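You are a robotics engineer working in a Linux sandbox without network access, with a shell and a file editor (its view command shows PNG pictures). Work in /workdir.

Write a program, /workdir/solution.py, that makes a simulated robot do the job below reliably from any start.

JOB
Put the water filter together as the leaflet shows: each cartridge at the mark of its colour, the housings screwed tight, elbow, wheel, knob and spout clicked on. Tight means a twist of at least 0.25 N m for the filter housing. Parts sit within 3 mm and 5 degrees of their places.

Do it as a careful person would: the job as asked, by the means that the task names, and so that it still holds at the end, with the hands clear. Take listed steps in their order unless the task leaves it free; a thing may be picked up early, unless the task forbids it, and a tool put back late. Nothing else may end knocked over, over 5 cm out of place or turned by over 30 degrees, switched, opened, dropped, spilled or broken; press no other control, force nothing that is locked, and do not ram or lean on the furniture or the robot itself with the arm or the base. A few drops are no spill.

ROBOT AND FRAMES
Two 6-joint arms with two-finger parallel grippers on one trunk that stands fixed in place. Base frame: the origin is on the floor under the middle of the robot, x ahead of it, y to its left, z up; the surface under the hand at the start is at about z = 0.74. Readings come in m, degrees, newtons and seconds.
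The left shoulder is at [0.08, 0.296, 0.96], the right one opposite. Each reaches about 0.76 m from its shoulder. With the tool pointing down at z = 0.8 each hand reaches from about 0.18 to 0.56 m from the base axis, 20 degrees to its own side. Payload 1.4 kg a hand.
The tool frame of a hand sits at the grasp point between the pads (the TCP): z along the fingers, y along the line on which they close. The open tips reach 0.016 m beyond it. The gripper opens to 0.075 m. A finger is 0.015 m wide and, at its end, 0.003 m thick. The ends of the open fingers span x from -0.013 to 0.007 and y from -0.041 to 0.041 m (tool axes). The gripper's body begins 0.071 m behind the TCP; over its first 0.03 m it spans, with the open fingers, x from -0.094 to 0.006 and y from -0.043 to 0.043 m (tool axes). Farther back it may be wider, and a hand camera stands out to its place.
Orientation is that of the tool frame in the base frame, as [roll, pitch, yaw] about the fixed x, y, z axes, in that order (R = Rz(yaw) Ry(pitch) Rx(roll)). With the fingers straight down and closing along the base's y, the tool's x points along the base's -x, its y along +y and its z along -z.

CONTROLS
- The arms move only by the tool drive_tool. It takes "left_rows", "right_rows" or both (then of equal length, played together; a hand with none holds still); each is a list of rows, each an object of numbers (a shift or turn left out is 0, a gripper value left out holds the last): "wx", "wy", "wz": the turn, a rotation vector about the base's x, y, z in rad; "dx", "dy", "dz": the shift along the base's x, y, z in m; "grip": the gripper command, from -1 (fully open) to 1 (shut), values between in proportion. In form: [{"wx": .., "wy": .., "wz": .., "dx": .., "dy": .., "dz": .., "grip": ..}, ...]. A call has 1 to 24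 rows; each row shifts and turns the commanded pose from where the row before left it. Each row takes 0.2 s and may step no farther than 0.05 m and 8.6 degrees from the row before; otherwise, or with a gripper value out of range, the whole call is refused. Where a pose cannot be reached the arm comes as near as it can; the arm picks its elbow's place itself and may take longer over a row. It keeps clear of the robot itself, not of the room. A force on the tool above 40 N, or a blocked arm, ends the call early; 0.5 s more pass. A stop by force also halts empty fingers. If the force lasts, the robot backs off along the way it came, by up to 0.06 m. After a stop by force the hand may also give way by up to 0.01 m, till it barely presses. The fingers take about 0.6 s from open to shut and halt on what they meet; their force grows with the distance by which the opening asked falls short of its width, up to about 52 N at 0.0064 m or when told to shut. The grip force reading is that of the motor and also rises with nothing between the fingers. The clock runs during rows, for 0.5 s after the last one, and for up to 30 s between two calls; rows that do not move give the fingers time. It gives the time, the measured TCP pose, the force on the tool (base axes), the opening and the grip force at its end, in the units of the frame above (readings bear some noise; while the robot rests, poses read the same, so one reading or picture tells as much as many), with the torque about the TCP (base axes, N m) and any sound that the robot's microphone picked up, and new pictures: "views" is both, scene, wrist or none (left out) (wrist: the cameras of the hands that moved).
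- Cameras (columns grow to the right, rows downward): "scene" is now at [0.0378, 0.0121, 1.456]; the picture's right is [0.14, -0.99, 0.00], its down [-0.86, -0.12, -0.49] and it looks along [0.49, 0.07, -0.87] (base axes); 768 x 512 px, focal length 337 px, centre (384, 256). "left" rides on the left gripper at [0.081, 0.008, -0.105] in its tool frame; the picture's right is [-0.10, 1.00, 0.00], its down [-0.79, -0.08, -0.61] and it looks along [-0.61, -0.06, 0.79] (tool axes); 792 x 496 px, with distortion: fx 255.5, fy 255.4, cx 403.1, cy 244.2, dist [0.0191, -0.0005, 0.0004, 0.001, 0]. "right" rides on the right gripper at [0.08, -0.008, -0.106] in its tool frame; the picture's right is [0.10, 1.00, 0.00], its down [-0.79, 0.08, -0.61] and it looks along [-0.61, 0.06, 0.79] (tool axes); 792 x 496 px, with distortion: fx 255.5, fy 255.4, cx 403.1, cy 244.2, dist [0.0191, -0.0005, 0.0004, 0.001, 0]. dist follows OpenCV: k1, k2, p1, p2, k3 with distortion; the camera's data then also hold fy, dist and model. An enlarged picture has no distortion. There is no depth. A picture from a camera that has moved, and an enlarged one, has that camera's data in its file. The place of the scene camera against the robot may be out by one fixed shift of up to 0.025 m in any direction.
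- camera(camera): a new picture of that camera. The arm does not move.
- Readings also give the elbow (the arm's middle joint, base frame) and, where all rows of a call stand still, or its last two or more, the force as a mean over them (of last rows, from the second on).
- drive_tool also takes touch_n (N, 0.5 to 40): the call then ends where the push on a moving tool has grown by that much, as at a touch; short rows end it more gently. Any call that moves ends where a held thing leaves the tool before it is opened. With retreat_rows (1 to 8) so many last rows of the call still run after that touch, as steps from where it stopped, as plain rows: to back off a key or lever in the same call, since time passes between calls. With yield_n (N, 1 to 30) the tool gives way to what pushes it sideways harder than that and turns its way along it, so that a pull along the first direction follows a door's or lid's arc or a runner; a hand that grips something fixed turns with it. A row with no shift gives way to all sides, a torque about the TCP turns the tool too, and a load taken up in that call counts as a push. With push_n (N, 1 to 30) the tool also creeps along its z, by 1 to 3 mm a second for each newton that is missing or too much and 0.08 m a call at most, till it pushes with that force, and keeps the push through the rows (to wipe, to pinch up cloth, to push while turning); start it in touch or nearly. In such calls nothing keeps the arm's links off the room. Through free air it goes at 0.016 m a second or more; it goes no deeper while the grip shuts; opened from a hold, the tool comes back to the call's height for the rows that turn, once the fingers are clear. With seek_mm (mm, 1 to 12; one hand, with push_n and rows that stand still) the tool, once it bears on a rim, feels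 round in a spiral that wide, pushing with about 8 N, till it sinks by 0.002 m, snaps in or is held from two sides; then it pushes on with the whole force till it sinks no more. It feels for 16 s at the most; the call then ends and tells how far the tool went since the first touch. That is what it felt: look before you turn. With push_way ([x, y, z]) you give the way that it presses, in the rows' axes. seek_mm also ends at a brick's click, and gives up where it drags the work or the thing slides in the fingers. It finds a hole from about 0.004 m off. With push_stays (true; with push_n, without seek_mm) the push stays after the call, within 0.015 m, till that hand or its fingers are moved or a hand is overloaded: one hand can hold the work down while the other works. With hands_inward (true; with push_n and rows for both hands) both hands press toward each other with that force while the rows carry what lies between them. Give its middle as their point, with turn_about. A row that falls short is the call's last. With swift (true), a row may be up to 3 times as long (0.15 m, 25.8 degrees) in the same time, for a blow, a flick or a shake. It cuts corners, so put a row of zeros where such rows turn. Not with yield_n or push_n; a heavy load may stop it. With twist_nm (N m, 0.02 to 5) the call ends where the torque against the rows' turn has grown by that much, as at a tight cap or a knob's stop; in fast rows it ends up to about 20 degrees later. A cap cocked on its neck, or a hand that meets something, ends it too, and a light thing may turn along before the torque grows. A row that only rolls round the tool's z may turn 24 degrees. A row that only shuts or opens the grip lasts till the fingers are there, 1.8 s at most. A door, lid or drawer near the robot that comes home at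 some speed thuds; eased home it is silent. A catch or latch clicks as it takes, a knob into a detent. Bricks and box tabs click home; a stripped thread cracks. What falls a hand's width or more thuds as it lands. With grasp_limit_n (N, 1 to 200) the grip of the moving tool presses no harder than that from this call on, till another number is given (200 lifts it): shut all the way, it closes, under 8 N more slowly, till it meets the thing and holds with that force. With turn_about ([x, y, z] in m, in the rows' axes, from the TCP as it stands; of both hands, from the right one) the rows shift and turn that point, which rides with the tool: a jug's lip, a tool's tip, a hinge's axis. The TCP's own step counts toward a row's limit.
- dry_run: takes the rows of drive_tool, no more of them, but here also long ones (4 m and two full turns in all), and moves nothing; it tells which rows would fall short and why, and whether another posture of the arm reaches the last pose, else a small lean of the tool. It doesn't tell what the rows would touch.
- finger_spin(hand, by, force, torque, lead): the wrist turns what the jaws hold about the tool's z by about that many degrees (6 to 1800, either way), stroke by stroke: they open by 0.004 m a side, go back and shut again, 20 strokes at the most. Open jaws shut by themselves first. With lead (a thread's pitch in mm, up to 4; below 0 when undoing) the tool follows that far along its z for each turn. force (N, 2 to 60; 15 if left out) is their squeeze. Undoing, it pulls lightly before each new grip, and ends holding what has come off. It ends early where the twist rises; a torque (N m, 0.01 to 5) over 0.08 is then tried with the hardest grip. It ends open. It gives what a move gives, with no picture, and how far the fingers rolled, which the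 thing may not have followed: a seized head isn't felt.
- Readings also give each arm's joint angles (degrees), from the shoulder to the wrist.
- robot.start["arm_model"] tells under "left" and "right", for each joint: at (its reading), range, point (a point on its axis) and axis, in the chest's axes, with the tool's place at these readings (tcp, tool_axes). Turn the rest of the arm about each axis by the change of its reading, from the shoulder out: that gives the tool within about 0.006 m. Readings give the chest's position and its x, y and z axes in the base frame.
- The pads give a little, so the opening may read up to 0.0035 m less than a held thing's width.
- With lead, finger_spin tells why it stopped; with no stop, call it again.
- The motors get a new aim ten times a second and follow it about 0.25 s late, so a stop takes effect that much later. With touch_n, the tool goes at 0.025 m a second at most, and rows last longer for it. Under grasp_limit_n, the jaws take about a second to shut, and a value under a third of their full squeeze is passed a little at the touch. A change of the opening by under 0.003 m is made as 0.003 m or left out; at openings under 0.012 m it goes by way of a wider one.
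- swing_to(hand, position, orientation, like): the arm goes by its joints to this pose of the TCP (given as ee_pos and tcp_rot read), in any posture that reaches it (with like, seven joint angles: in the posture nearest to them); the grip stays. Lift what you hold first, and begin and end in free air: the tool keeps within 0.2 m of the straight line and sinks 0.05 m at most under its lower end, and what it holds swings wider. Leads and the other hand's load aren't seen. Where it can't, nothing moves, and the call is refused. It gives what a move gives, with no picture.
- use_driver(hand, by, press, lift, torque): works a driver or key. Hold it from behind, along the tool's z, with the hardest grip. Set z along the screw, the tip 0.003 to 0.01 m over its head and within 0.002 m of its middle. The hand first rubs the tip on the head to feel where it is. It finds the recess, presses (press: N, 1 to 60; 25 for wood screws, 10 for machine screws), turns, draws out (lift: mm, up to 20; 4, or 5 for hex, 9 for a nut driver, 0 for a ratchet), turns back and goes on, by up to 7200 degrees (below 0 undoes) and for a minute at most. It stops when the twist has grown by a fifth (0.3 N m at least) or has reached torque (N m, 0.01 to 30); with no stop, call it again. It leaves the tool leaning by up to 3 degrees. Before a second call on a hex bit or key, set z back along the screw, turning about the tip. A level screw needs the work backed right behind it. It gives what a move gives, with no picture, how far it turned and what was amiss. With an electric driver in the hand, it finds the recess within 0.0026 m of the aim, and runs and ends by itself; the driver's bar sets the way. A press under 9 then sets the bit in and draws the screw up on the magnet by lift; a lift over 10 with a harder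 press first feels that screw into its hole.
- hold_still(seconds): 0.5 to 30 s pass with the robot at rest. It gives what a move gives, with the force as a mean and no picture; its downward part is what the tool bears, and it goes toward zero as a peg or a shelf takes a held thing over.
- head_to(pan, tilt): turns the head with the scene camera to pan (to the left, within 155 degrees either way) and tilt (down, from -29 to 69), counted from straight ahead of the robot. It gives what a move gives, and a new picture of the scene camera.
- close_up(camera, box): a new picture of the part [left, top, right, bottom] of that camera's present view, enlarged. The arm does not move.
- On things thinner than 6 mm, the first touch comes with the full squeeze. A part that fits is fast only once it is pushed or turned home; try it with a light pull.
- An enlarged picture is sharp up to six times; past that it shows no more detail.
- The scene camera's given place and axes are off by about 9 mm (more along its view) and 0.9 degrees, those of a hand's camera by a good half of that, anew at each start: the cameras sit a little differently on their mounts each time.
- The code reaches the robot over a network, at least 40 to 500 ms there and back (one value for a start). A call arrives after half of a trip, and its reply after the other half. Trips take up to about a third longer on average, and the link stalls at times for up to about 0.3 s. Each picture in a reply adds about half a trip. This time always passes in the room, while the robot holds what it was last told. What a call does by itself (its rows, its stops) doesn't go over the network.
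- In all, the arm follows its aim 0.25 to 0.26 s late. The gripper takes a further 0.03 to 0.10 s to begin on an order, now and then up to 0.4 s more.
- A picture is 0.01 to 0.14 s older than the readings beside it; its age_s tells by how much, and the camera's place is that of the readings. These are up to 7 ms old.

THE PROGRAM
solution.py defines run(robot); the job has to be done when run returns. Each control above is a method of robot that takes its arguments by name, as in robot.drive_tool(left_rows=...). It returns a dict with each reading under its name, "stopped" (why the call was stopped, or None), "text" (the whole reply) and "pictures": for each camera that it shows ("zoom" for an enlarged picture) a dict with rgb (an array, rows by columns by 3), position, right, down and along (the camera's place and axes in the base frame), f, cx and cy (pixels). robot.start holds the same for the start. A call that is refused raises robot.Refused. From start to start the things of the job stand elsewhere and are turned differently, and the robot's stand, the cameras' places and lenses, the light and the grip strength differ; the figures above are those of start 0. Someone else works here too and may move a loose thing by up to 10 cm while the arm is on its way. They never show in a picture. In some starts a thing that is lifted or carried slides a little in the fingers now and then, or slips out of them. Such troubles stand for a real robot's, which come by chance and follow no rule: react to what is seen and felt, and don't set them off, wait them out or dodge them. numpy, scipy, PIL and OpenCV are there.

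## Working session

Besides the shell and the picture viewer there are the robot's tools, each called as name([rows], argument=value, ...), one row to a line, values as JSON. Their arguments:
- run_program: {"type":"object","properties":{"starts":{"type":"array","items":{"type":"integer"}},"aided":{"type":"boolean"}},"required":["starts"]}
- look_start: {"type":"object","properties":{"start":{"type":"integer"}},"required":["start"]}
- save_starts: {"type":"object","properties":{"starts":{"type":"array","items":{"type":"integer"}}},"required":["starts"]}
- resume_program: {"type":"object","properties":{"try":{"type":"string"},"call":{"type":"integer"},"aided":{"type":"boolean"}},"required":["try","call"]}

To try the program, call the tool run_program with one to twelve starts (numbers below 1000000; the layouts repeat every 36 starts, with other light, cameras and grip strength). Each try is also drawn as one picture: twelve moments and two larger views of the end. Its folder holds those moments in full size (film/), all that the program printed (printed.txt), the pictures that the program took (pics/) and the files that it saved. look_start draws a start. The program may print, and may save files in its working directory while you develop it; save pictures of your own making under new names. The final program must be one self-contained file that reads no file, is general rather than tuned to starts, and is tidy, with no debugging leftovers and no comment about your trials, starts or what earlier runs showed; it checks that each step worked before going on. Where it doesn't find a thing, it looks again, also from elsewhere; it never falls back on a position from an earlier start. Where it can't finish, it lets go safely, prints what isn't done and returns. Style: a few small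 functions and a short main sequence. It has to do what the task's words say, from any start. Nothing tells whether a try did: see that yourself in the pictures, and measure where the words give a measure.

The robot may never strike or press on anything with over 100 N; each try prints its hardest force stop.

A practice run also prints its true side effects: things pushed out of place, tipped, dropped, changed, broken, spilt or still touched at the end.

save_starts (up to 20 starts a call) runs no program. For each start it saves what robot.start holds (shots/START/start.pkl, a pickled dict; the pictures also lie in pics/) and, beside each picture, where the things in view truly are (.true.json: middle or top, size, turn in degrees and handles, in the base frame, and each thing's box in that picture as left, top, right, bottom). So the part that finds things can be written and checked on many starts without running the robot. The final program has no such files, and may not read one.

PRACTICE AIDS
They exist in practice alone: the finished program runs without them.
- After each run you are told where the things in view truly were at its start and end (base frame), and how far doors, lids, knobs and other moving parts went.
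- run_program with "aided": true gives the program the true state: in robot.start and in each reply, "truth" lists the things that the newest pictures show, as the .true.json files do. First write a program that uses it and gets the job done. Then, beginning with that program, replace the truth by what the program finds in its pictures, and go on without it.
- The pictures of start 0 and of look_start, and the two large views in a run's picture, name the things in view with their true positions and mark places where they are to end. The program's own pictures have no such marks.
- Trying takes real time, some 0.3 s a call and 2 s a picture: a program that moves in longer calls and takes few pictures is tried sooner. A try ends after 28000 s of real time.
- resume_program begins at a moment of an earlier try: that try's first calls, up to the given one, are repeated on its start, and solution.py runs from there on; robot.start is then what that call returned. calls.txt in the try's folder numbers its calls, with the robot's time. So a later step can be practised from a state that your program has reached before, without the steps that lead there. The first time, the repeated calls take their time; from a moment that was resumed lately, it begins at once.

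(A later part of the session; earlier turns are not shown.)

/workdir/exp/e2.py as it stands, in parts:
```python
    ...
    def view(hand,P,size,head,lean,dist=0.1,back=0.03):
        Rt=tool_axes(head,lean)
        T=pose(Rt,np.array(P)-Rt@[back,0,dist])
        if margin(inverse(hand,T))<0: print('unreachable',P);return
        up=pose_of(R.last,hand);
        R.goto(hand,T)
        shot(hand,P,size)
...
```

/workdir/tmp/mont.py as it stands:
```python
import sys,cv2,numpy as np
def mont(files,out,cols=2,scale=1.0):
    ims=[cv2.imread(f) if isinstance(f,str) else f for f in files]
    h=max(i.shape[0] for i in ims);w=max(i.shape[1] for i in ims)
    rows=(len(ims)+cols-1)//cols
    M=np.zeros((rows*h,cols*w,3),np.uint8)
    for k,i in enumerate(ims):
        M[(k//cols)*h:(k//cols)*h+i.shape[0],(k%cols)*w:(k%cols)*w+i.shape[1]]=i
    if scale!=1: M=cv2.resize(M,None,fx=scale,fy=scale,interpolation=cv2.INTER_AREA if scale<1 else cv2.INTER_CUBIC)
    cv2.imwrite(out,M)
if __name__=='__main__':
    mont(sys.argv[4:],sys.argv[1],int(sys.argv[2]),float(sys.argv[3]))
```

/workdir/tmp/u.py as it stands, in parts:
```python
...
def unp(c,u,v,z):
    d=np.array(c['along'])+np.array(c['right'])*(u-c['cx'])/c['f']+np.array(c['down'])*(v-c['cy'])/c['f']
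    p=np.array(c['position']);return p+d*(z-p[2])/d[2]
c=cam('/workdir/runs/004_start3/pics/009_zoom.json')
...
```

run_program(starts=[3])

```text
start 3: the program ran to its end; ended at 50 s after 39 calls; force stops 0; side effects: none; picture: runs/006_start3/film.png
truly, at the start (base frame, m): filter base middle [0.534, -0.054, 0.769], turned -90.0 degrees; sealing ring middle [0.321, 0.057, 0.756], turned -102.0 degrees; sediment cartridge middle [0.398, 0.162, 0.785], turned -159.0 degrees; sealing ring middle [0.303, -0.031, 0.756], turned -102.0 degrees; carbon cartridge middle [0.658, 0.319, 0.785], turned 18.0 degrees; sealing ring middle [0.285, -0.119, 0.756], turned -102.0 degrees; mineral cartridge middle [0.434, 0.369, 0.785], turned 78.0 degrees; filter housing middle [0.475, -0.373, 0.768], turned 94.0 degrees; filter housing middle [0.256, -0.481, 0.768], turned 69.0 degrees; filter housing middle [0.5, -0.515, 0.768], turned -9.0 degrees; inlet elbow middle [0.435, 0.301, 0.749], turned 80.0 degrees; month wheel middle [0.381, 0.269, 0.746], turned -148.0 degrees; flow knob middle [0.314, -0.235, 0.751], turned -50.0 degrees; swan neck spout middle [0.617, -0.413, 0.829], turned 25.0 degrees; seal rest middle [0.303, -0.031, 0.747], turned -102.0 degrees; spout block middle [0.599, -0.374, 0.757], turned -65.0 degrees
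truly, at the end (base frame, m): filter base middle [0.534, -0.054, 0.769], turned -90.0 degrees; sealing ring middle [0.321, 0.057, 0.756], turned -102.0 degrees; sediment cartridge middle [0.398, 0.162, 0.785], turned -159.0 degrees; sealing ring middle [0.303, -0.031, 0.756], turned -102.0 degrees; carbon cartridge middle [0.658, 0.319, 0.785], turned 18.0 degrees; sealing ring middle [0.285, -0.119, 0.756], turned -102.0 degrees; mineral cartridge middle [0.434, 0.369, 0.785], turned 78.0 degrees; filter housing middle [0.475, -0.373, 0.768], turned 94.0 degrees; filter housing middle [0.256, -0.481, 0.768], turned 69.0 degrees; filter housing middle [0.5, -0.515, 0.768], turned -9.0 degrees; inlet elbow middle [0.435, 0.301, 0.749], turned 80.0 degrees; month wheel middle [0.381, 0.269, 0.746], turned -148.0 degrees; flow knob middle [0.314, -0.235, 0.751], turned -50.0 degrees; swan neck spout middle [0.617, -0.413, 0.829], turned 25.0 degrees; water filter leaflet middle [0.751, -0.024, 0.873], turned -86.0 degrees; seal rest middle [0.303, -0.031, 0.747], turned -102.0 degrees
 0.4] [-0.01, -0.02, -0.05]
408.56299202219145 120.815725056272 209.0890108161266
close_up real 1.0 None None
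drive_tool real 1.0 20.6 None
  err mm [ 0.6  0.1 -0.3] deg [0.6 0.3 0.2] [2.9, -1.6, 0.5] [-0.01, 0.03, -0.04]
404.3451598404339 118.466260835447 192.5468423126554
close_up real 0.8 None None
drive_tool real 0.8 22.8 None
  err mm [-2.   2.6  1.7] deg [ 0.3 -0.1 -0.2] [-2.9, 1.7, -0.4] [0.04, 0.03, 0.01]
403.27723366682943 118.37712444622132 190.1717874854654
close_up real 0.8 None None
drive_tool real 0.9 24.9 None
  err mm [ 0.8 -1.5 -2.9] deg [-0.2  0.1 -0. ] [1.8, 0.3, -0.8] [0.0, -0.02, 0.05]
375.3073955887438 113.59312737266006 238.9472442530201
close_up real 0.8 None None
drive_tool real 1.5 28.9 None
  err mm [ 0.2 -0.6  1.4] deg [-0.2  0.2  0.1] [-0.1, -2.7, 1.0] [0.0, 0.04, 0.04]
drive_tool real 1.4 32.1 None
  err mm [ 0.1 -1.3  0.9] deg [-0.4  0.2  0.5] [-4.2, 0.6, -0.9] [0.03, -0.03, -0.06]
drive_tool real 0.6 33.6 None
  err mm [-2.2  0.3 -0.6] deg [ 0.2 -0.  -0.1] [-2.8, 0.5, 0.2] [-0.03, 0.04, 0.02]
399.2440682022006 130.4927493556576 75.36014460868128
close_up real 0.8 None None
drive_tool real 0.9 36.0 None
  err mm [ 1.7  0.7 -0.6] deg [ 0.2 -0.  -0.1] [3.3, -1.2, 0.0] [0.03, 0.05, 0.02]
398.6607266001017 123.32500380019134 73.46675716660262
close_up real 0.8 None None
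drive_tool real 1.0 38.9 None
  err mm [-0.   0.1  1.4] deg [-0.2 -0.  -0.3] [1.8, 1.3, 0.1] [-0.01, 0.05, -0.06]
400.81599057525335 118.10279423160746 67.51638766544866
close_up real 0.8 None None
drive_tool real 1.0 41.6 None
  err mm [-0.5 -0.1 -1.3] deg [ 0.3 -0.1  0.4] [-1.0, -0.7, 0.3] [0.02, -0.04, 0.0]
399.3894678579581 125.47914484417115 60.85191371748734
close_up real 0.7 None None
drive_tool real 0.6 43.6 None
  err mm [ 0.6 -0.6  0. ] deg [-0.1  0.2  0.1] [1.6, 0.2, 0.6] [-0.05, 0.02, 0.04]
400.7995465988894 123.93055173537626 145.99400890232715
close_up real 0.8 None None
drive_tool real 0.7 45.8 None
  err mm [-0.7  0.4  2.1] deg [ 0.3 -0.5 -0.3] [-5.2, 2.6, -0.8] [0.0, 0.0, 0.05]
398.8180260623266 122.95267411539395 144.7703291759278
close_up real 0.8 None None
drive_tool real 0.5 47.5 None
  err mm [ 2.  -1.4 -1.1] deg [0.2 0.2 0. ] [3.4, -1.2, 0.9] [0.03, 0.02, -0.01]
400.0020395399859 124.23195179694879 147.15226030504945
close_up real 0.7 None None
drive_tool real 0.5 49.3 None
  err mm [-2.2  1.1  0.6] deg [-0.6 -0.2 -0.2] [-6.5, 4.2, -0.8] [-0.05, -0.04, -0.05]
400.96932218084817 131.56467699453572 130.192042571055
close_up real 0.7 None None
```

```bash
cd /workdir/runs/006_start3/pics; Z=($(ls *zoom.png)); echo ${Z[@]}; python3 /workdir/tmp/mont.py /workdir/tmp/m.png 3 0.8 ${Z[@]:0:9};  python3 /workdir/tmp/mont.py /workdir/tmp/m2.png 3 0.8 ${Z[@]:9:9}
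```

```text
004_zoom.png 006_zoom.png 008_zoom.png 011_zoom.png 013_zoom.png 015_zoom.png 018_zoom.png 020_zoom.png 022_zoom.png 025_zoom.png 030_zoom.png 033_zoom.png 035_zoom.png 038_zoom.png 040_zoom.png 043_zoom.png 045_zoom.png 047_zoom.png
```

View /workdir/tmp/m.png

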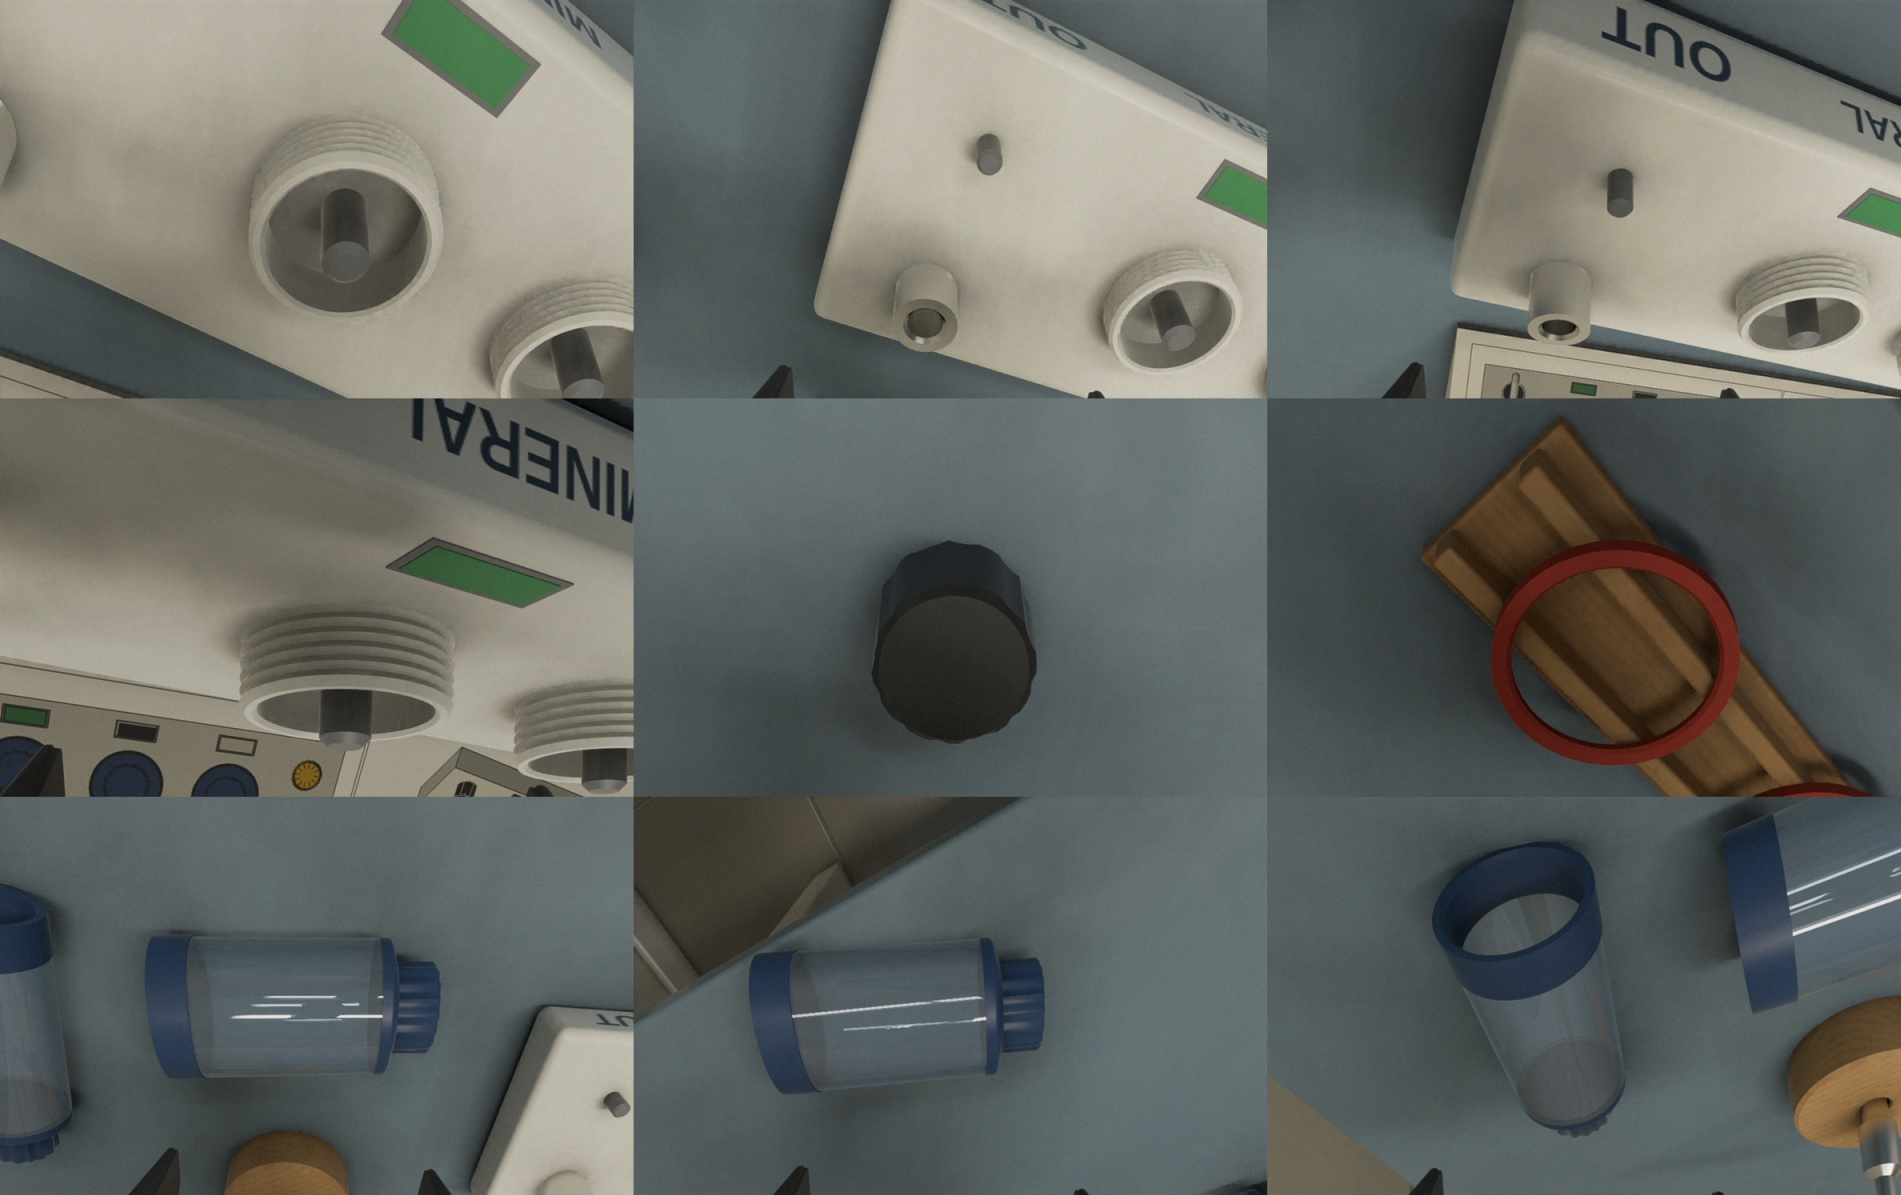

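View /workdir/tmp/m2.png

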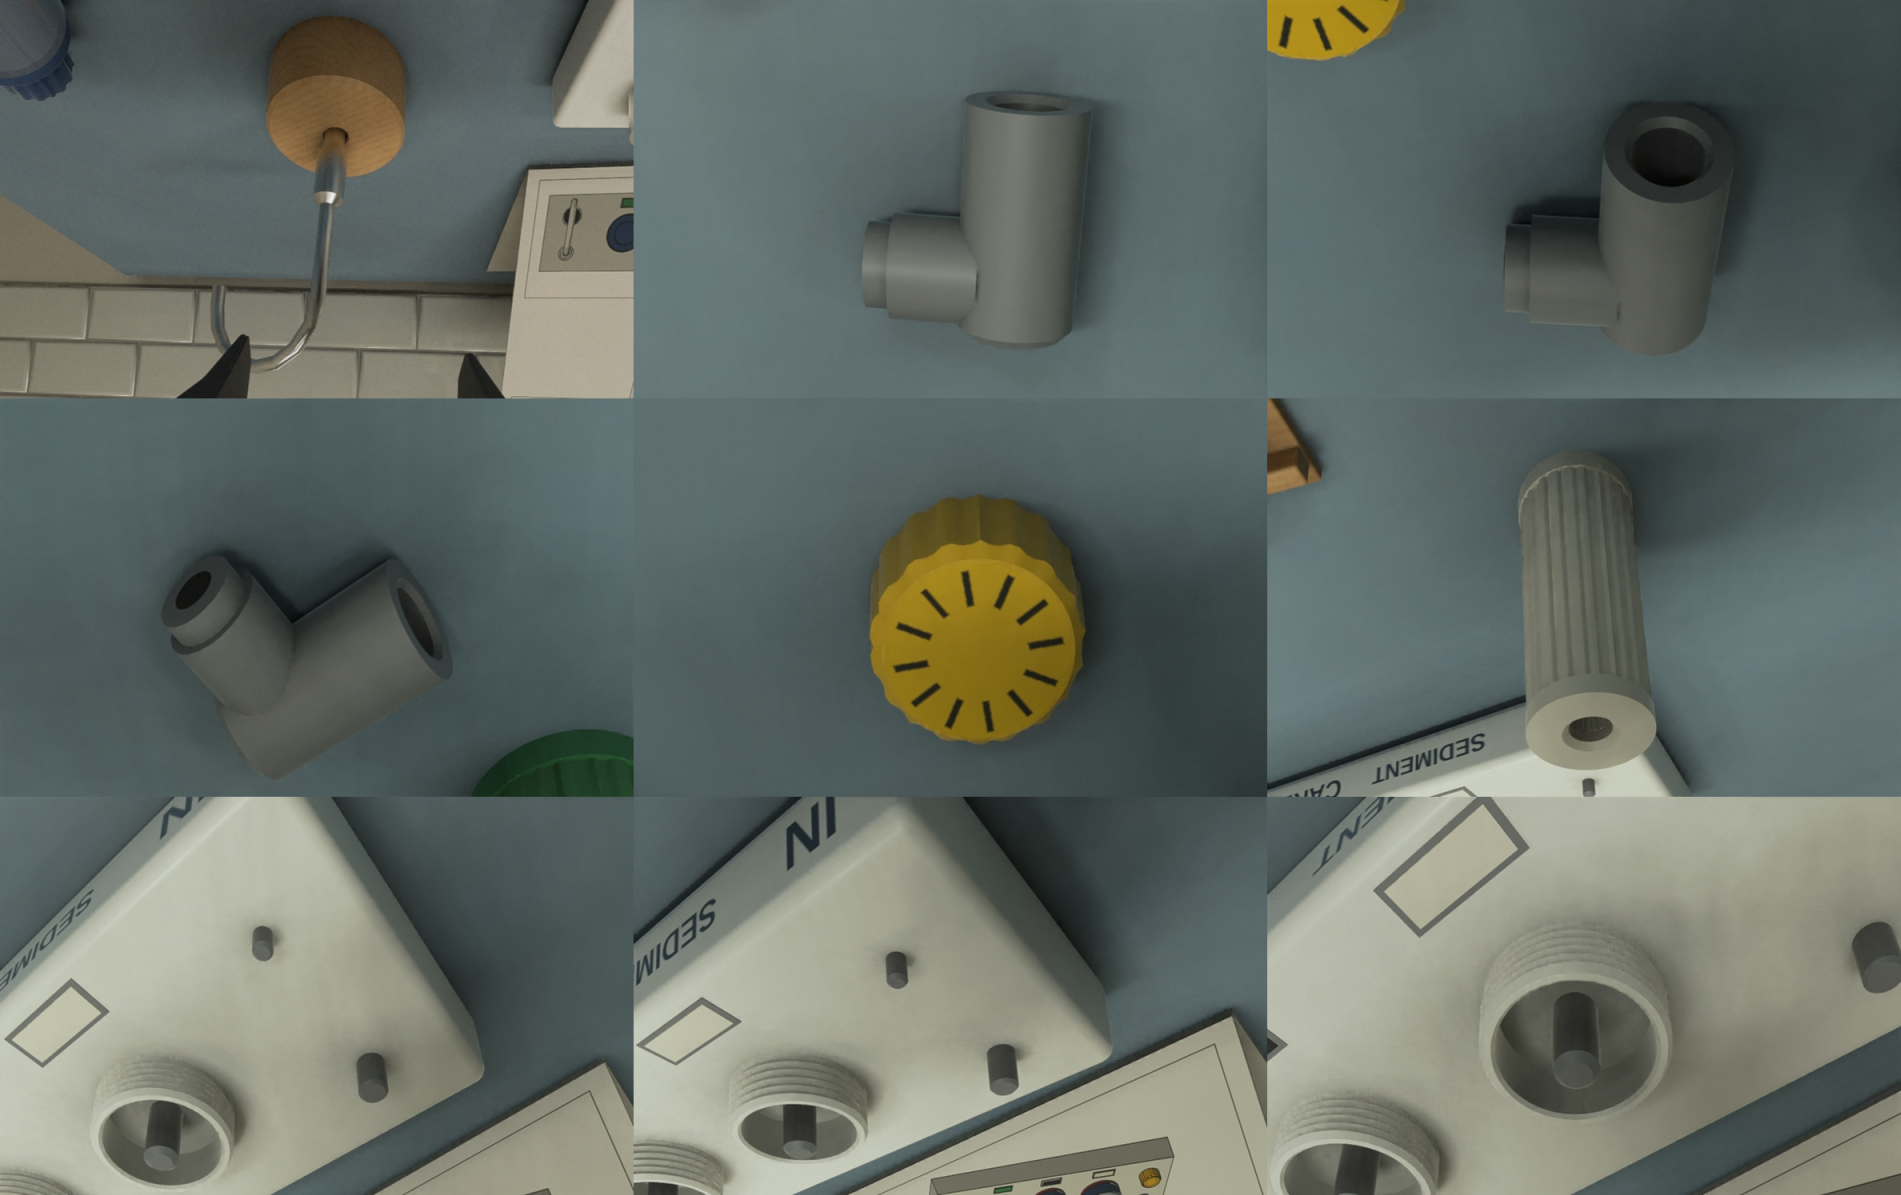

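```bash
cd /workdir; cat > src/geom.py <<'E'
import math

import cv2
import numpy as np
from scipy.spatial import ConvexHull
from scipy.spatial.transform import Rotation

# ---------------------------------------------------------------- geometry

UP = np.array([0.0, 0.0, 1.0])
MM, DEG = 0.001, math.pi / 180


def norm(v):
    return np.linalg.norm(v, axis=-1)


def unit(v):
    v = np.asarray(v, float)
    return v / (norm(v)[..., None] + 1e-12)


def rot(w):
    return cv2.Rodrigues(np.asarray(w, float))[0]


def rotvec(R):
    return Rotation.from_matrix(R).as_rotvec()


def rx(a):
    c, s = math.cos(a), math.sin(a)
    return np.array([[1, 0, 0], [0, c, -s], [0, s, c]])


def ry(a):
    c, s = math.cos(a), math.sin(a)
    return np.array([[c, 0, s], [0, 1, 0], [-s, 0, c]])


def rz(a):
    c, s = math.cos(a), math.sin(a)
    return np.array([[c, -s, 0], [s, c, 0], [0, 0, 1]])


def pose(R=np.eye(3), p=(0, 0, 0)):
    T = np.eye(4)
    T[:3, :3], T[:3, 3] = R, p
    return T


def shift(x, y, z):
    return pose(p=(x, y, z))


def inv(T):
    return pose(T[:3, :3].T, -T[:3, :3].T @ T[:3, 3])


def apply(T, points):
    return np.asarray(points) @ T[:3, :3].T + T[:3, 3]


def nudged(T, step, pivot):
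    """T shifted by step[:3] and turned by step[3:] about the pivot."""
    R = rot(step[3:])
    return pose(R, pivot + step[:3] - R @ pivot) @ T


def step_between(A, B, pivot):
    """The step with which nudged() takes A to B."""
    D = B @ inv(A)
    return np.r_[apply(D, pivot) - pivot, rotvec(D[:3, :3])]


def wrap(a):
    return (a + math.pi) % (2 * math.pi) - math.pi


def bearing(v):
    return math.atan2(v[1], v[0])


def turn_onto(a, b):
    """The shortest rotation that takes direction a to direction b."""
    a, b = unit(a), unit(b)
    axis = np.cross(a, b)
    return rot(unit(axis) * math.atan2(norm(axis), a @ b))


def tool_axes(heading, lean=0.0):
    """Fingers down and closing level, their tips leaning towards the heading, away from the camera."""
    return rz(heading) @ ry(-lean) @ np.diag([-1.0, 1.0, -1.0])


# ---------------------------------------------------------------- arm kinematics

SIDE = {"left": 1, "right": -1}
UPPER, FORE, FORE_BEND = 0.264, math.hypot(0.245, 0.06), math.atan2(0.06, 0.245)
WRIST, HAND = 0.074, np.array([0.044, 0.0, 0.1663])
TOOL0 = np.array([[0.0, 0, 1], [0, 1, 0], [-1, 0, 0]])
Q_LOW = np.radians([-140, -88, 2, -88, -88, -118])
Q_HIGH = np.radians([140, 118, 175, 88, 88, 118])


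def forward(hand, q):
    """The tool's pose, and a point and the axis of each joint."""
    A = rz(q[0])
    foot = np.array([0.06, 0.3 * SIDE[hand], 0.96])
    shoulder = foot + 0.02 * A[:, 0]
    elbow = shoulder + A @ ry(q[1]) @ [0, 0, UPPER]
    B = A @ ry(q[1] + q[2] - math.pi / 2)
    wrist = elbow + B @ [0.245, 0, 0.06]
    C = B @ ry(q[3])
    cross = wrist + WRIST * C[:, 0]
    R = C @ rz(q[4]) @ rx(q[5]) @ TOOL0
    points = np.array([foot, shoulder, elbow, wrist, cross, cross])
    return pose(R, cross + R @ HAND), points, np.array([UP, A[:, 1], A[:, 1], A[:, 1], C[:, 2], R[:, 2]])


def inverse(hand, T):
    """Joint angles for a tool pose (elbow up), or None beyond the arm's length."""
    R = T[:3, :3]
    w = T[:3, 3] - R @ HAND - [0.06, 0.3 * SIDE[hand], 0.96]
    a = bearing(w)
    M = rz(-a) @ R @ TOOL0.T
    pitch = math.atan2(-M[2, 0], M[0, 0])
    r = math.hypot(w[0], w[1]) - 0.02 - WRIST * math.cos(pitch)
    z = w[2] + WRIST * math.sin(pitch)
    k = (r * r + z * z - UPPER ** 2 - FORE ** 2) / (2 * UPPER * FORE)
    if abs(k) > 1:
        return None
    bend = math.acos(k)
    q1 = math.atan2(r, z) - math.atan2(FORE * math.sin(bend), UPPER + FORE * k)
    q2 = bend + FORE_BEND
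    return np.array([a, q1, q2, wrap(pitch - q1 - q2 + math.pi / 2),
                     math.asin(max(-1.0, min(1.0, M[1, 0]))), math.atan2(-M[1, 2], M[1, 1])])


def margin(q):
    """How far (rad) the nearest joint is from its stop, or the elbow from straight."""
    if q is None:
        return -1.0
    return min((q - Q_LOW).min(), (Q_HIGH - q).min(), (q[2] - FORE_BEND) * 0.5 - 0.08)


def pose_of(reading, hand):
    R = Rotation.from_euler("xyz", reading[hand + "_tcp_rot"], degrees=True).as_matrix()
    return pose(R, reading[hand + "_ee_pos"])

E
cat > src/vision.py <<'E'

# ---------------------------------------------------------------- shapes

# An edge's cue is the mix of log colours that is higher on the thing's side of it; ANY takes every contrast.
ANY, LIGHT, DARK, RED, GREEN, BLUE, YELLOW = range(7)
CUES = np.array([[0, 0, 0], [0.6, 0.3, 0.1], [-0.33, -0.34, -0.33], [1, -1, 0], [-0.6, 1.2, -0.6],
                 [-1, 0, 1], [1, 0, -1]], np.float32)


class Tube:
    """A solid or hollow cylinder along the z of its frame."""

    def __init__(self, T, z0, z1, outer, inner=0.0):
        self.back, self.z0, self.z1, self.outer, self.inner = inv(T), z0, z1, outer, inner

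    def hides(self, points, eye):
        p = apply(self.back, points)
        d = apply(self.back, eye) - p
        dz = np.where(np.abs(d[:, 2]) < 1e-9, 1e-9, d[:, 2])
        t = np.sort([(self.z0 + 0.3 * MM - p[:, 2]) / dz, (self.z1 - 0.3 * MM - p[:, 2]) / dz], axis=0).clip(0, 1)
        a, b, c = (d[:, :2] ** 2).sum(1) + 1e-12, (p[:, :2] * d[:, :2]).sum(1), (p[:, :2] ** 2).sum(1)

        def within(r):
            root = np.sqrt(np.maximum(b * b - a * (c - r * r), 0))
            return np.maximum(np.minimum((root - b) / a, t[1]) - np.maximum((-root - b) / a, t[0]), 0)

        hollow = within(self.inner + 0.3 * MM) if self.inner else 0
        return within(self.outer - 0.3 * MM) - hollow > 1e-5

    def distance(self, points):
        p = apply(self.back, points)
        a = np.hypot(p[:, 0], p[:, 1]) - self.outer
        b = np.maximum(self.z0 - p[:, 2], p[:, 2] - self.z1)
        return np.hypot(np.maximum(a, 0), np.maximum(b, 0)) + np.minimum(np.maximum(a, b), 0)


class Block:
    """The convex hull of some points."""

    def __init__(self, corners):
        self.corners = np.asarray(corners, float)
        self.planes = np.unique(ConvexHull(self.corners).equations.round(6), axis=0)

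    def hides(self, points, eye):
        start = points @ self.planes[:, :3].T + self.planes[:, 3]
        rate = self.planes[:, :3] @ eye + self.planes[:, 3] - start
        t = -start / np.where(np.abs(rate) < 1e-12, 1e-12, rate)
        return np.where(rate < 0, t, 0).max(1) + 1e-4 < np.where(rate >= 0, t, 1).min(1).clip(max=1)

    def distance(self, points):
        return (points @ self.planes[:, :3].T + self.planes[:, 3]).max(1)


def box(low, high):
    return Block([(x, y, z) for x in (low[0], high[0]) for y in (low[1], high[1]) for z in (low[2], high[2])])


class Shape:
    """The edges that a thing shows, and the solids that hide other edges or stand in a hand's way."""

    def __init__(self):
        self.rims, self.walls, self.lines, self.solids = [], [], [], []

    def lathe(self, profile, cue, at=np.eye(4), creases=(), skip=()):
        """A turned surface. Its profile (radius, height in mm) runs upwards on the outside."""
        p = np.array(profile, float) * MM
        normals = unit(np.diff(p, axis=0)[:, ::-1] * [1, -1])
        for i, n in enumerate(normals):
            if n[0] > 0.5 and norm(p[i + 1] - p[i]) > 2.5 * MM:
                self.walls.append((at, p[i], p[i + 1], n, cue))
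            if i and i not in skip:
                self.rims.append((at, p[i], normals[i - 1], n, cue, dict(creases).get(i)))
        return self

    def band(self, radius, height, side, cue, at=np.eye(4)):
        """A change of colour round a cylinder; the cue's colour lies above it (side 1) or below (-1)."""
        self.rims.append((at, np.array([radius, height]) * MM, np.array([1.0, side * 1e-3]), np.array([1.0, 0]), None, cue))
        return self

    def line(self, a, b, out, cue, faces=None, rounding=0.0):
        """A straight edge; with two face normals it shows only as an outline."""
        self.lines.append((np.array(a) * MM, np.array(b) * MM, unit(out), cue, faces, rounding * MM))
        return self

    def tube(self, z0, z1, outer, inner=0.0, at=np.eye(4)):
        self.solids.append(Tube(at, z0 * MM, z1 * MM, outer * MM, inner * MM))
        return self

    def edges(self, eye, pitch):
        """Points about `pitch` (rad) apart on the edges seen from the eye: place, tangent, outward, cue."""
        found = [np.zeros((0, 10))]

        def add(at, p, tangent, out, cue):
            rows = np.empty((len(p), 10))
            rows[:, :3], rows[:, 9] = apply(at, p), cue
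            rows[:, 3:6], rows[:, 6:9] = tangent @ at[:3, :3].T, out @ at[:3, :3].T
            found.append(rows)

        def spread(a, b, e):
            n = int(min(60, max(2, norm(unit(a - e) - unit(b - e)) / pitch)))
            return a + (b - a) * ((np.arange(n) + 0.7) / (n + 0.4))[:, None]

        for at, (r, z), n0, n1, cue, crease in self.rims:
            e = apply(inv(at), eye)
            t = np.linspace(0, 2 * math.pi, int(min(90, max(10, 5.5 * r / norm(e - [0, 0, z]) / pitch))), endpoint=False)
            radial = np.c_[np.cos(t), np.sin(t), 0 * t]
            p = radial * r + z * UP
            sight = unit(e - p)
            f0, f1 = [(sight * radial).sum(1) * n[0] + sight[:, 2] * n[1] for n in (n0, n1)]
            mid = n0 + n1
            if cue is not None and n0[0] * n1[1] - n0[1] * n1[0] > 0:
                k = f0 * f1 < 0
                add(at, p[k], np.cross(UP, radial[k]), radial[k] * mid[0] + UP * mid[1], cue)
            if crease is not None:
                k = np.minimum(f0, f1) > 0.1
                add(at, p[k], np.cross(UP, radial[k]), radial[k] * (n1 - n0)[0] + UP * (n1 - n0)[1], crease)
        for at, (r0, z0), (r1, z1), n, cue in self.walls:
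            e = apply(inv(at), eye)
            c = (n[0] * r0 - n[1] * (e[2] - z0)) / (n[0] * math.hypot(e[0], e[1]) + 1e-9)
            for t in (bearing(e) + math.acos(c), bearing(e) - math.acos(c)) if abs(c) < 1 else ():
                radial = np.array([math.cos(t), math.sin(t), 0])
                a, b = radial * r0 + z0 * UP, radial * r1 + z1 * UP
                add(at, spread(a, b, e), unit(b - a), radial, cue)
        for a, b, out, cue, faces, rounding in self.lines:
            if faces is None or (faces[0] @ (eye - a)) * (faces[1] @ (eye - a)) < 0:
                n = unit(np.cross(b - a, eye - a))
                n = n * np.sign(n @ out)
                add(np.eye(4), spread(a, b, eye) + n * rounding, unit(b - a), out, cue)
        return np.vstack(found)


def hidden(things, points, eye):
    """Which points the solids of the things, (shape, pose) each, hide from the eye."""
    mask = np.zeros(len(points), bool)
    for shape, T in things:
        back = inv(T)
        p, e = apply(back, points), apply(back, eye)
        for solid in shape.solids:
            mask |= solid.hides(p, e)
    return mask


# ---------------------------------------------------------------- fitting shapes to pictures


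def camera_pose(picture):
    R = np.array([picture["right"], picture["down"], picture["along"]]).T
    return pose(Rotation.from_matrix(R).as_matrix(), picture["position"])


class View:
    """A picture with the pose of its camera."""

    def __init__(self, picture, T):
        self.rgb, self.T = picture["rgb"], T
        self.f = np.array([picture["f"], picture.get("fy", picture["f"])])
        self.centre = np.array([picture["cx"], picture["cy"]]) - 0.5
        self.dist = picture.get("dist", [0] * 5)
        self.size = np.array(self.rgb.shape[1::-1])
        self.log = np.log(cv2.GaussianBlur(self.rgb.astype(np.float32), (0, 0), 0.9) + 12)

    def pixels(self, points):
        p = (np.asarray(points) - self.T[:3, 3]) @ self.T[:3, :3]
        x, y = np.moveaxis(p[..., :2] / np.maximum(p[..., 2:], 1e-3), -1, 0).clip(-3, 3)
        k1, k2, p1, p2 = self.dist[:4]
        r = x * x + y * y
        k = 1 + k1 * r + k2 * r * r
        return np.stack([x * k + 2 * p1 * x * y + p2 * (r + 2 * x * x),
                         y * k + p1 * (r + 2 * y * y) + 2 * p2 * x * y], -1) * self.f + self.centre

    def rays(self, pixels):
        K = np.array([[self.f[0], 0, self.centre[0]], [0, self.f[1], self.centre[1]], [0, 0, 1]])
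        p = cv2.undistortPoints(np.array(pixels, float).reshape(-1, 1, 2), K, np.array(self.dist, float))[:, 0]
        return unit(np.c_[p, np.ones(len(p))] @ self.T[:3, :3].T)

    def at_height(self, pixels, z):
        d = self.rays(pixels)
        return self.T[:3, 3] + d * ((z - self.T[2, 3]) / d[:, 2])[:, None]

    def shows(self, uv, border=4):
        return ((uv > border) & (uv < self.size - 1 - border)).all(-1)

    def sample(self, image, uv):
        uv = np.asarray(uv, np.float32)
        return cv2.remap(image, uv[..., 0], uv[..., 1], cv2.INTER_LINEAR, borderMode=cv2.BORDER_REPLICATE)


class Trace:
    """The visible edge points of a shape in a view, and how they move when the shape does."""

    def __init__(self, view, shape, X, others, pivot, gap=7):
        eye = view.T[:3, 3]
        e = shape.edges(apply(inv(X), eye), gap / view.f[0])
        p = apply(X, e[:, :3])
        keep = view.shows(view.pixels(p))
        keep[keep] = ~hidden([(shape, X)] + others, p[keep], eye)
        e, p = e[keep], p[keep]
        self.view, self.points, self.cue, self.uv = view, p, e[:, 9].astype(int), view.pixels(p)
        slope = np.stack([view.pixels(p + d) - self.uv for d in np.eye(3) * 1e-5], -1) / 1e-5
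        along, out = [np.einsum("nij,nj->ni", slope, e[:, k:k + 3] @ X[:3, :3].T) for k in (3, 6)]
        normal = unit(along[:, ::-1] * [1, -1])
        self.normal = normal * np.where((normal * out).sum(1) < 0, -1, 1)[:, None]
        self.motion = np.concatenate([slope, np.cross((p - pivot)[:, None], slope)], -1)
        self.J = np.einsum("ni,nij->nj", self.normal, self.motion)

    def match(self, reach):
        """For each point the offset (px) of the best edge along its normal, and how clear that edge is."""
        n = len(self.uv)
        if n == 0:
            return np.zeros(0), np.zeros(0)
        s = np.arange(-math.ceil(reach) - 2, math.ceil(reach) + 2.1, 0.5)
        line = self.uv[:, None] + self.normal[:, None] * s[:, None]
        aside = self.normal[:, None, ::-1] * [1, -1]
        colours = sum(self.view.sample(self.view.log, line + aside * k) for k in (-1.5, 0, 1.5)) / 3
        step, s = colours[:, :-4] - colours[:, 4:], s[2:-2]
        strength = np.where(self.cue[:, None] == ANY, norm(step) * 0.6, np.einsum("nsc,nc->ns", step, CUES[self.cue]))
        a, b, c = strength[:, :-2], strength[:, 1:-1], strength[:, 2:]
        clear = np.where((b >= a) & (b > c), np.maximum(b, 0) ** 2 / (b * b + 0.06 ** 2), 0)
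        rank = clear * np.maximum(b, 0) ** 0.3 * np.exp(-0.5 * (s[1:-1] / reach) ** 2 * 2)
        best = np.arange(n), rank.argmax(1)
        a, b, c = a[best], b[best], c[best]
        return s[1:-1][best[1]] + (0.25 * (a - c) / np.minimum(a - 2 * b + c, -1e-9)).clip(-0.5, 0.5), clear[best]


def edge_maps(view, kinds, low, high, scale):
    """For each (cue, direction in eighths of a turn) how clear such an edge is at each place of a shrunk crop."""
    crop = cv2.resize(view.log[low[1]:high[1], low[0]:high[0]], None, fx=scale, fy=scale, interpolation=cv2.INTER_AREA)
    gx, gy = [cv2.Sobel(crop, cv2.CV_32F, *d, scale=0.25) for d in ((1, 0), (0, 1))]
    maps = []
    for cue, k in kinds:
        c, s = math.cos(k * math.pi / 4), math.sin(k * math.pi / 4)
        if cue == ANY:
            across, along = [norm(g) * np.float32(0.6) for g in (gx * c + gy * s, gy * c - gx * s)]
        else:
            x, y = gx @ CUES[cue], gy @ CUES[cue]
            across, along = x * c + y * s, np.abs(y * c - x * s)
        g = np.maximum(across - along * 0.8, 0) ** 2
        maps.append(g / (g + 0.06 ** 2))
    return maps


def search(trace, spread, rng):
    """The step, within about three times the spread (a 6 x n matrix), that lays the trace best on edges."""
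    pick = rng.permutation(len(trace.uv))[:220]
    uv, motion = trace.uv[pick], trace.motion[pick] @ spread
    sway = np.median(np.sqrt((motion ** 2).sum((1, 2))))
    scale = min(1.0, max(7 / sway, 70 / np.ptp(uv, axis=0).max().clip(1)))
    low = np.maximum(uv.min(0) - 3 * sway - 8, 0).astype(int)
    high = np.minimum(uv.max(0) + 3 * sway + 8, trace.view.size).astype(int)
    way = np.round(np.arctan2(-trace.normal[pick, 1], -trace.normal[pick, 0]) * 4 / math.pi).astype(int) % 8
    kinds, which = np.unique(np.c_[trace.cue[pick], way], axis=0, return_inverse=True)
    maps = edge_maps(trace.view, kinds, low, high, scale)
    uv, motion = (uv - low + 0.5) * scale, (motion * scale).reshape(-1, spread.shape[1])
    tries, noise = rng.normal(size=(2500, spread.shape[1])) * 1.2, 0.45
    for width in (7, 5, 3, 3, 1):
        disc = cv2.getStructuringElement(cv2.MORPH_ELLIPSE, (width, width))
        soft = np.array([cv2.GaussianBlur(cv2.dilate(m, disc), (0, 0), 0.3 * width + 0.5) for m in maps])
        at = (uv + (tries @ motion.T).reshape(len(tries), -1, 2)).astype(np.int32)
        score = soft[which.ravel(), at[..., 1].clip(0, soft.shape[1] - 1), at[..., 0].clip(0, soft.shape[2] - 1)].mean(1)
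        best = tries[np.argsort(0.004 * (tries ** 2).sum(1) - score)[:40]]
        tries = np.vstack([best, best.repeat(30, 0) + rng.normal(size=(1200, spread.shape[1])) * noise])
        noise *= 0.55
    return spread @ best[0]


def doubt(shifts, turns, axes=np.eye(3)):
    """A spread of poses: so many mm along, and degrees about, the given axes."""
    return np.kron(np.eye(2), axes) * np.r_[np.broadcast_to(shifts, 3) * MM, np.broadcast_to(turns, 3) * DEG]


class Fit:
    """The pose X of a shape that lays its edges on those in the views, near the guess within the spread."""

    def __init__(self, shape, guess, views, pivot, spread, others=(), rough=True, start=None):
        X, others = guess if start is None else start, list(others)
        prior = np.linalg.inv(spread @ spread.T)
        self.pivot, self.X, self.share, self.count, self.information = pivot, X, 0.0, 0, prior * 0
        if rough:
            trace = Trace(views[0], shape, X, others, pivot)
            if len(trace.uv) < 12:
                return
            X = nudged(X, search(trace, spread, np.random.default_rng(0)), pivot)
        for reach in (8, 6, 4, 3, 2, 2):
            traces = [Trace(view, shape, X, others, pivot) for view in views]
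            offset, clear = np.concatenate([t.match(reach) for t in traces], axis=1)
            J, away, step = np.vstack([t.J for t in traces]), step_between(guess, X, pivot), np.zeros(6)
            if len(J) < 12:
                return
            for tolerance in (0.6 * reach, 0.4 * reach, 0.3 * reach):
                weight = clear / (1 + ((offset - J @ step) / tolerance) ** 2) ** 2 / (1 + 0.1 * reach ** 2)
                self.information = J.T @ (J * weight[:, None])
                step = np.linalg.solve(self.information + prior, J.T @ (weight * offset) - prior @ away)
            X = nudged(X, step, pivot)
        self.traces, self.offset, self.clear = traces, offset - J @ step, clear
        self.X, self.count = X, len(J)
        self.share = float(np.mean((np.abs(self.offset) < 1.3) & (clear > 0.3)))

E
cat > src/parts.py <<'E'

D = dict(top=33, rr=3, n0=-100, dn=85, ny=2, neck_h=16, neck_in=20, neck_out=23, spig_r=6, spig_h=22,
         my=-44.5, mw=17, mh=7, mb=1.5, ex=-170, ey=30, er=5, eh=14, wx=-170, wy=-26, wr=3, wh=8,
         kx=160, ky=-26, kr=4, kh=12, sx=160, sy=30, sr=12, sh=26, si=7.5, L=200, W=60, ch=1.2)
def base_shape(D=D):
    s = Shape(); top = D['top']; L, W, r = D['L'], D['W'], D['rr']
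    for out, half, far in ((np.array([0, 1.0, 0]), L, W), (np.array([0, -1.0, 0]), L, W), (np.array([1.0, 0, 0]), W, L), (np.array([-1.0, 0, 0]), W, L)):
        way = np.cross(UP, out) * (half - 7); mid = out * (far - r) + UP * (top - r)
        s.line(mid - way, mid + way, out + UP, LIGHT, (out, UP), r)
    s.solids.append(box(np.array([-L + 2, -W + 2, 0]) * MM, np.array([L - 2, W - 2, top - 2]) * MM))
    def pin(x, y, r, h):
        at = shift(x * MM, y * MM, top * MM); c = D['ch']
        s.lathe([(0, 0), (r, 0), (r, h - c), (r - c, h), (0, h)], DARK, at).tube(0, h - c, r, at=at)
    for i in range(3):
        x = D['n0'] + i * D['dn']; at = shift(x * MM, D['ny'] * MM, top * MM)
        h = D['neck_h']
        s.lathe([(D['neck_out'], h), (D['neck_in'], h), (D['neck_in'], 0)], LIGHT, at, creases={1: LIGHT}).tube(0, h, D['neck_out'], D['neck_in'], at)
        pin(x, D['ny'], D['spig_r'], D['spig_h'])
        for out, half, far in ((np.array([0, 1.0, 0]), D['mw'], D['mh']), (np.array([0, -1.0, 0]), D['mw'], D['mh']), (np.array([1.0, 0, 0]), D['mh'], D['mw']), (np.array([-1.0, 0, 0]), D['mh'], D['mw'])):
            way = np.cross(UP, out) * (half - 1); mid = out * far + [x, D['my'], top + D.get('mz',0.2)]
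            s.line(mid - way, mid + way, out, DARK)
    for k in 'ewk': pin(D[k + 'x'], D[k + 'y'], D[k + 'r'], D[k + 'h'])
    at = shift(D['sx'] * MM, D['sy'] * MM, top * MM)
    s.lathe([(D['sr'], 0), (D['sr'], D['sh']), (D['si'], D['sh']), (D['si'] - 1, D['sh'] - 1)], ANY, at, creases={1: ANY, 2: ANY}).tube(0, D['sh'], D['sr'], at=at)
    return s
E
cat > tmp/dev.py <<'E'
import json,pickle,glob,sys,time,os
for f in ('geom','vision','parts'): exec(compile(open(f'/workdir/src/{f}.py').read(),f,'exec'))
sys.path.insert(0,'/workdir/tmp')
from mont import mont
np.set_printoptions(precision=2,suppress=True,linewidth=200)
def loadpic(f):
    p=json.load(open(f.replace('.png','.json')));p['rgb']=cv2.imread(f)[:,:,::-1].copy();return p
def loadview(f):
    p=loadpic(f);return View(p,camera_pose(p))
def draw(view,shape,X,others=(),im=None,k=1):
    t=Trace(view,shape,X,list(others),X[:3,3],gap=5)
    if im is None:
        im=view.rgb[:,:,::-1].copy()
        if k!=1: im=cv2.resize(im,None,fx=k,fy=k,interpolation=cv2.INTER_CUBIC)
    o,c=t.match(2)
    for uv,oo,cc in zip(t.uv,o,c):
        cv2.circle(im,tuple((((uv+0.5)*k-0.5)*8).round().astype(int)),8,(0,255,0) if abs(oo)<1.3 and cc>.3 else (0,0,255),-1,cv2.LINE_AA,3)
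    return im
E
cat > tmp/t1.py <<'E'
exec(open('/workdir/tmp/dev.py').read())
B=pose(rz(-math.pi/2),[0.534,-0.054,0.74])
S=base_shape()
ims=[]
for f in sorted(glob.glob('/workdir/runs/005_start3/pics/*_right.png'))[1:]+sorted(glob.glob('/workdir/runs/005_start3/pics/*_left.png'))[1:]:
    v=loadview(f);t=time.time()
    F=Fit(S,B,[v],v.T[:3,3],doubt(8,2.5))
    C=B@inv(F.X)@v.T
    st=step_between(v.T,C,v.T[:3,3])
    print(f[-13:],'%.2f'%(time.time()-t),F.count,'%.2f'%F.share,st[:3]/MM,st[3:]/DEG)
    ims.append(draw(v,S,F.X))
mont(ims[1:14:3]+ims[15:16],'/workdir/tmp/m.png',2)
E
python3 tmp/t1.py
```

```text
003_right.png 0.09 185 0.49 [ 2.61 -2.85  4.17] [-0.48  3.63 -1.59]
006_right.png 0.06 138 0.81 [  1.2  -10.97  -3.71] [-1.21  5.35 -1.21]
008_right.png 0.07 212 0.82 [ 1.28 -1.73  2.85] [-0.77  3.68 -1.26]
011_right.png 0.04 62 0.85 [ 1.56 -7.44 -2.7 ] [-0.36  4.16 -0.35]
013_right.png 0.08 204 0.78 [ 4.8  -7.93  8.15] [-2.36  3.98 -1.61]
015_right.png 0.08 229 0.77 [ 5.67 -2.1  10.9 ] [-1.45  4.86 -1.8 ]
018_right.png 0.07 199 0.71 [ 3.85 -3.56  4.96] [-0.83  4.76 -1.59]
020_right.png 0.08 212 0.80 [6.1  0.45 7.63] [-0.76  4.26 -1.83]
023_right.png 0.08 220 0.65 [ 5.47 -2.25  8.73] [-2.35  3.38 -1.83]
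025_right.png 0.06 126 0.87 [  0.42 -11.57   1.51] [-1.95  4.41 -0.9 ]
027_right.png 0.07 164 0.81 [ 2.05 -9.95  3.89] [-2.42  5.2  -1.12]
030_right.png 0.06 190 0.81 [ 0.76 -2.26  3.03] [-0.17  5.75 -1.32]
032_right.png 0.05 87 0.91 [  1.06 -16.07  -0.32] [-2.3  4.7 -0.9]
035_right.png 0.08 210 0.79 [4.93 0.1  8.24] [-0.17  5.52 -1.62]
/040_left.png 0.07 193 0.83 [-1.29  7.22 -3.15] [ 2.02  0.9  -1.85]
/042_left.png 0.07 218 0.83 [ 0.07  6.92 -0.73] [ 1.4   1.72 -2.06]
/044_left.png 0.07 217 0.79 [2.6  4.51 2.42] [ 0.58  2.69 -1.54]
/047_left.png 0.07 192 0.81 [-0.42  6.91 -1.83] [ 1.96  0.71 -1.64]
/049_left.png 0.07 212 0.86 [2.66 5.35 2.03] [ 0.54  2.22 -2.08]
/051_left.png 0.07 197 0.79 [ 7.12  7.36 -1.87] [ 0.63  1.77 -2.13]
/054_left.png 0.08 211 0.83 [8.48 6.35 1.4 ] [ 0.8   1.98 -1.82]
/056_left.png 0.07 172 0.80 [ 4.01  9.84 -2.49] [ 2.26  1.3  -2.06]
/058_left.png 0.07 208 0.71 [0.27 5.26 2.12] [ 0.74  2.37 -1.92]
/061_left.png 0.07 210 0.83 [-0.15  6.25 -1.  ] [ 1.58  1.93 -2.11]
/063_left.png 0.07 213 0.80 [3.98 8.07 1.6 ] [ 1.37  1.59 -1.78]
/066_left.png 0.08 224 0.71 [4.79 7.19 0.52] [ 1.08  1.55 -1.69]
/068_left.png 0.07 201 0.82 [ 1.39  7.31 -0.01] [ 2.06  1.97 -1.81]
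/070_left.png 0.08 217 0.76 [ 2.43  7.28 -0.81] [ 1.88  1.88 -1.79]
```

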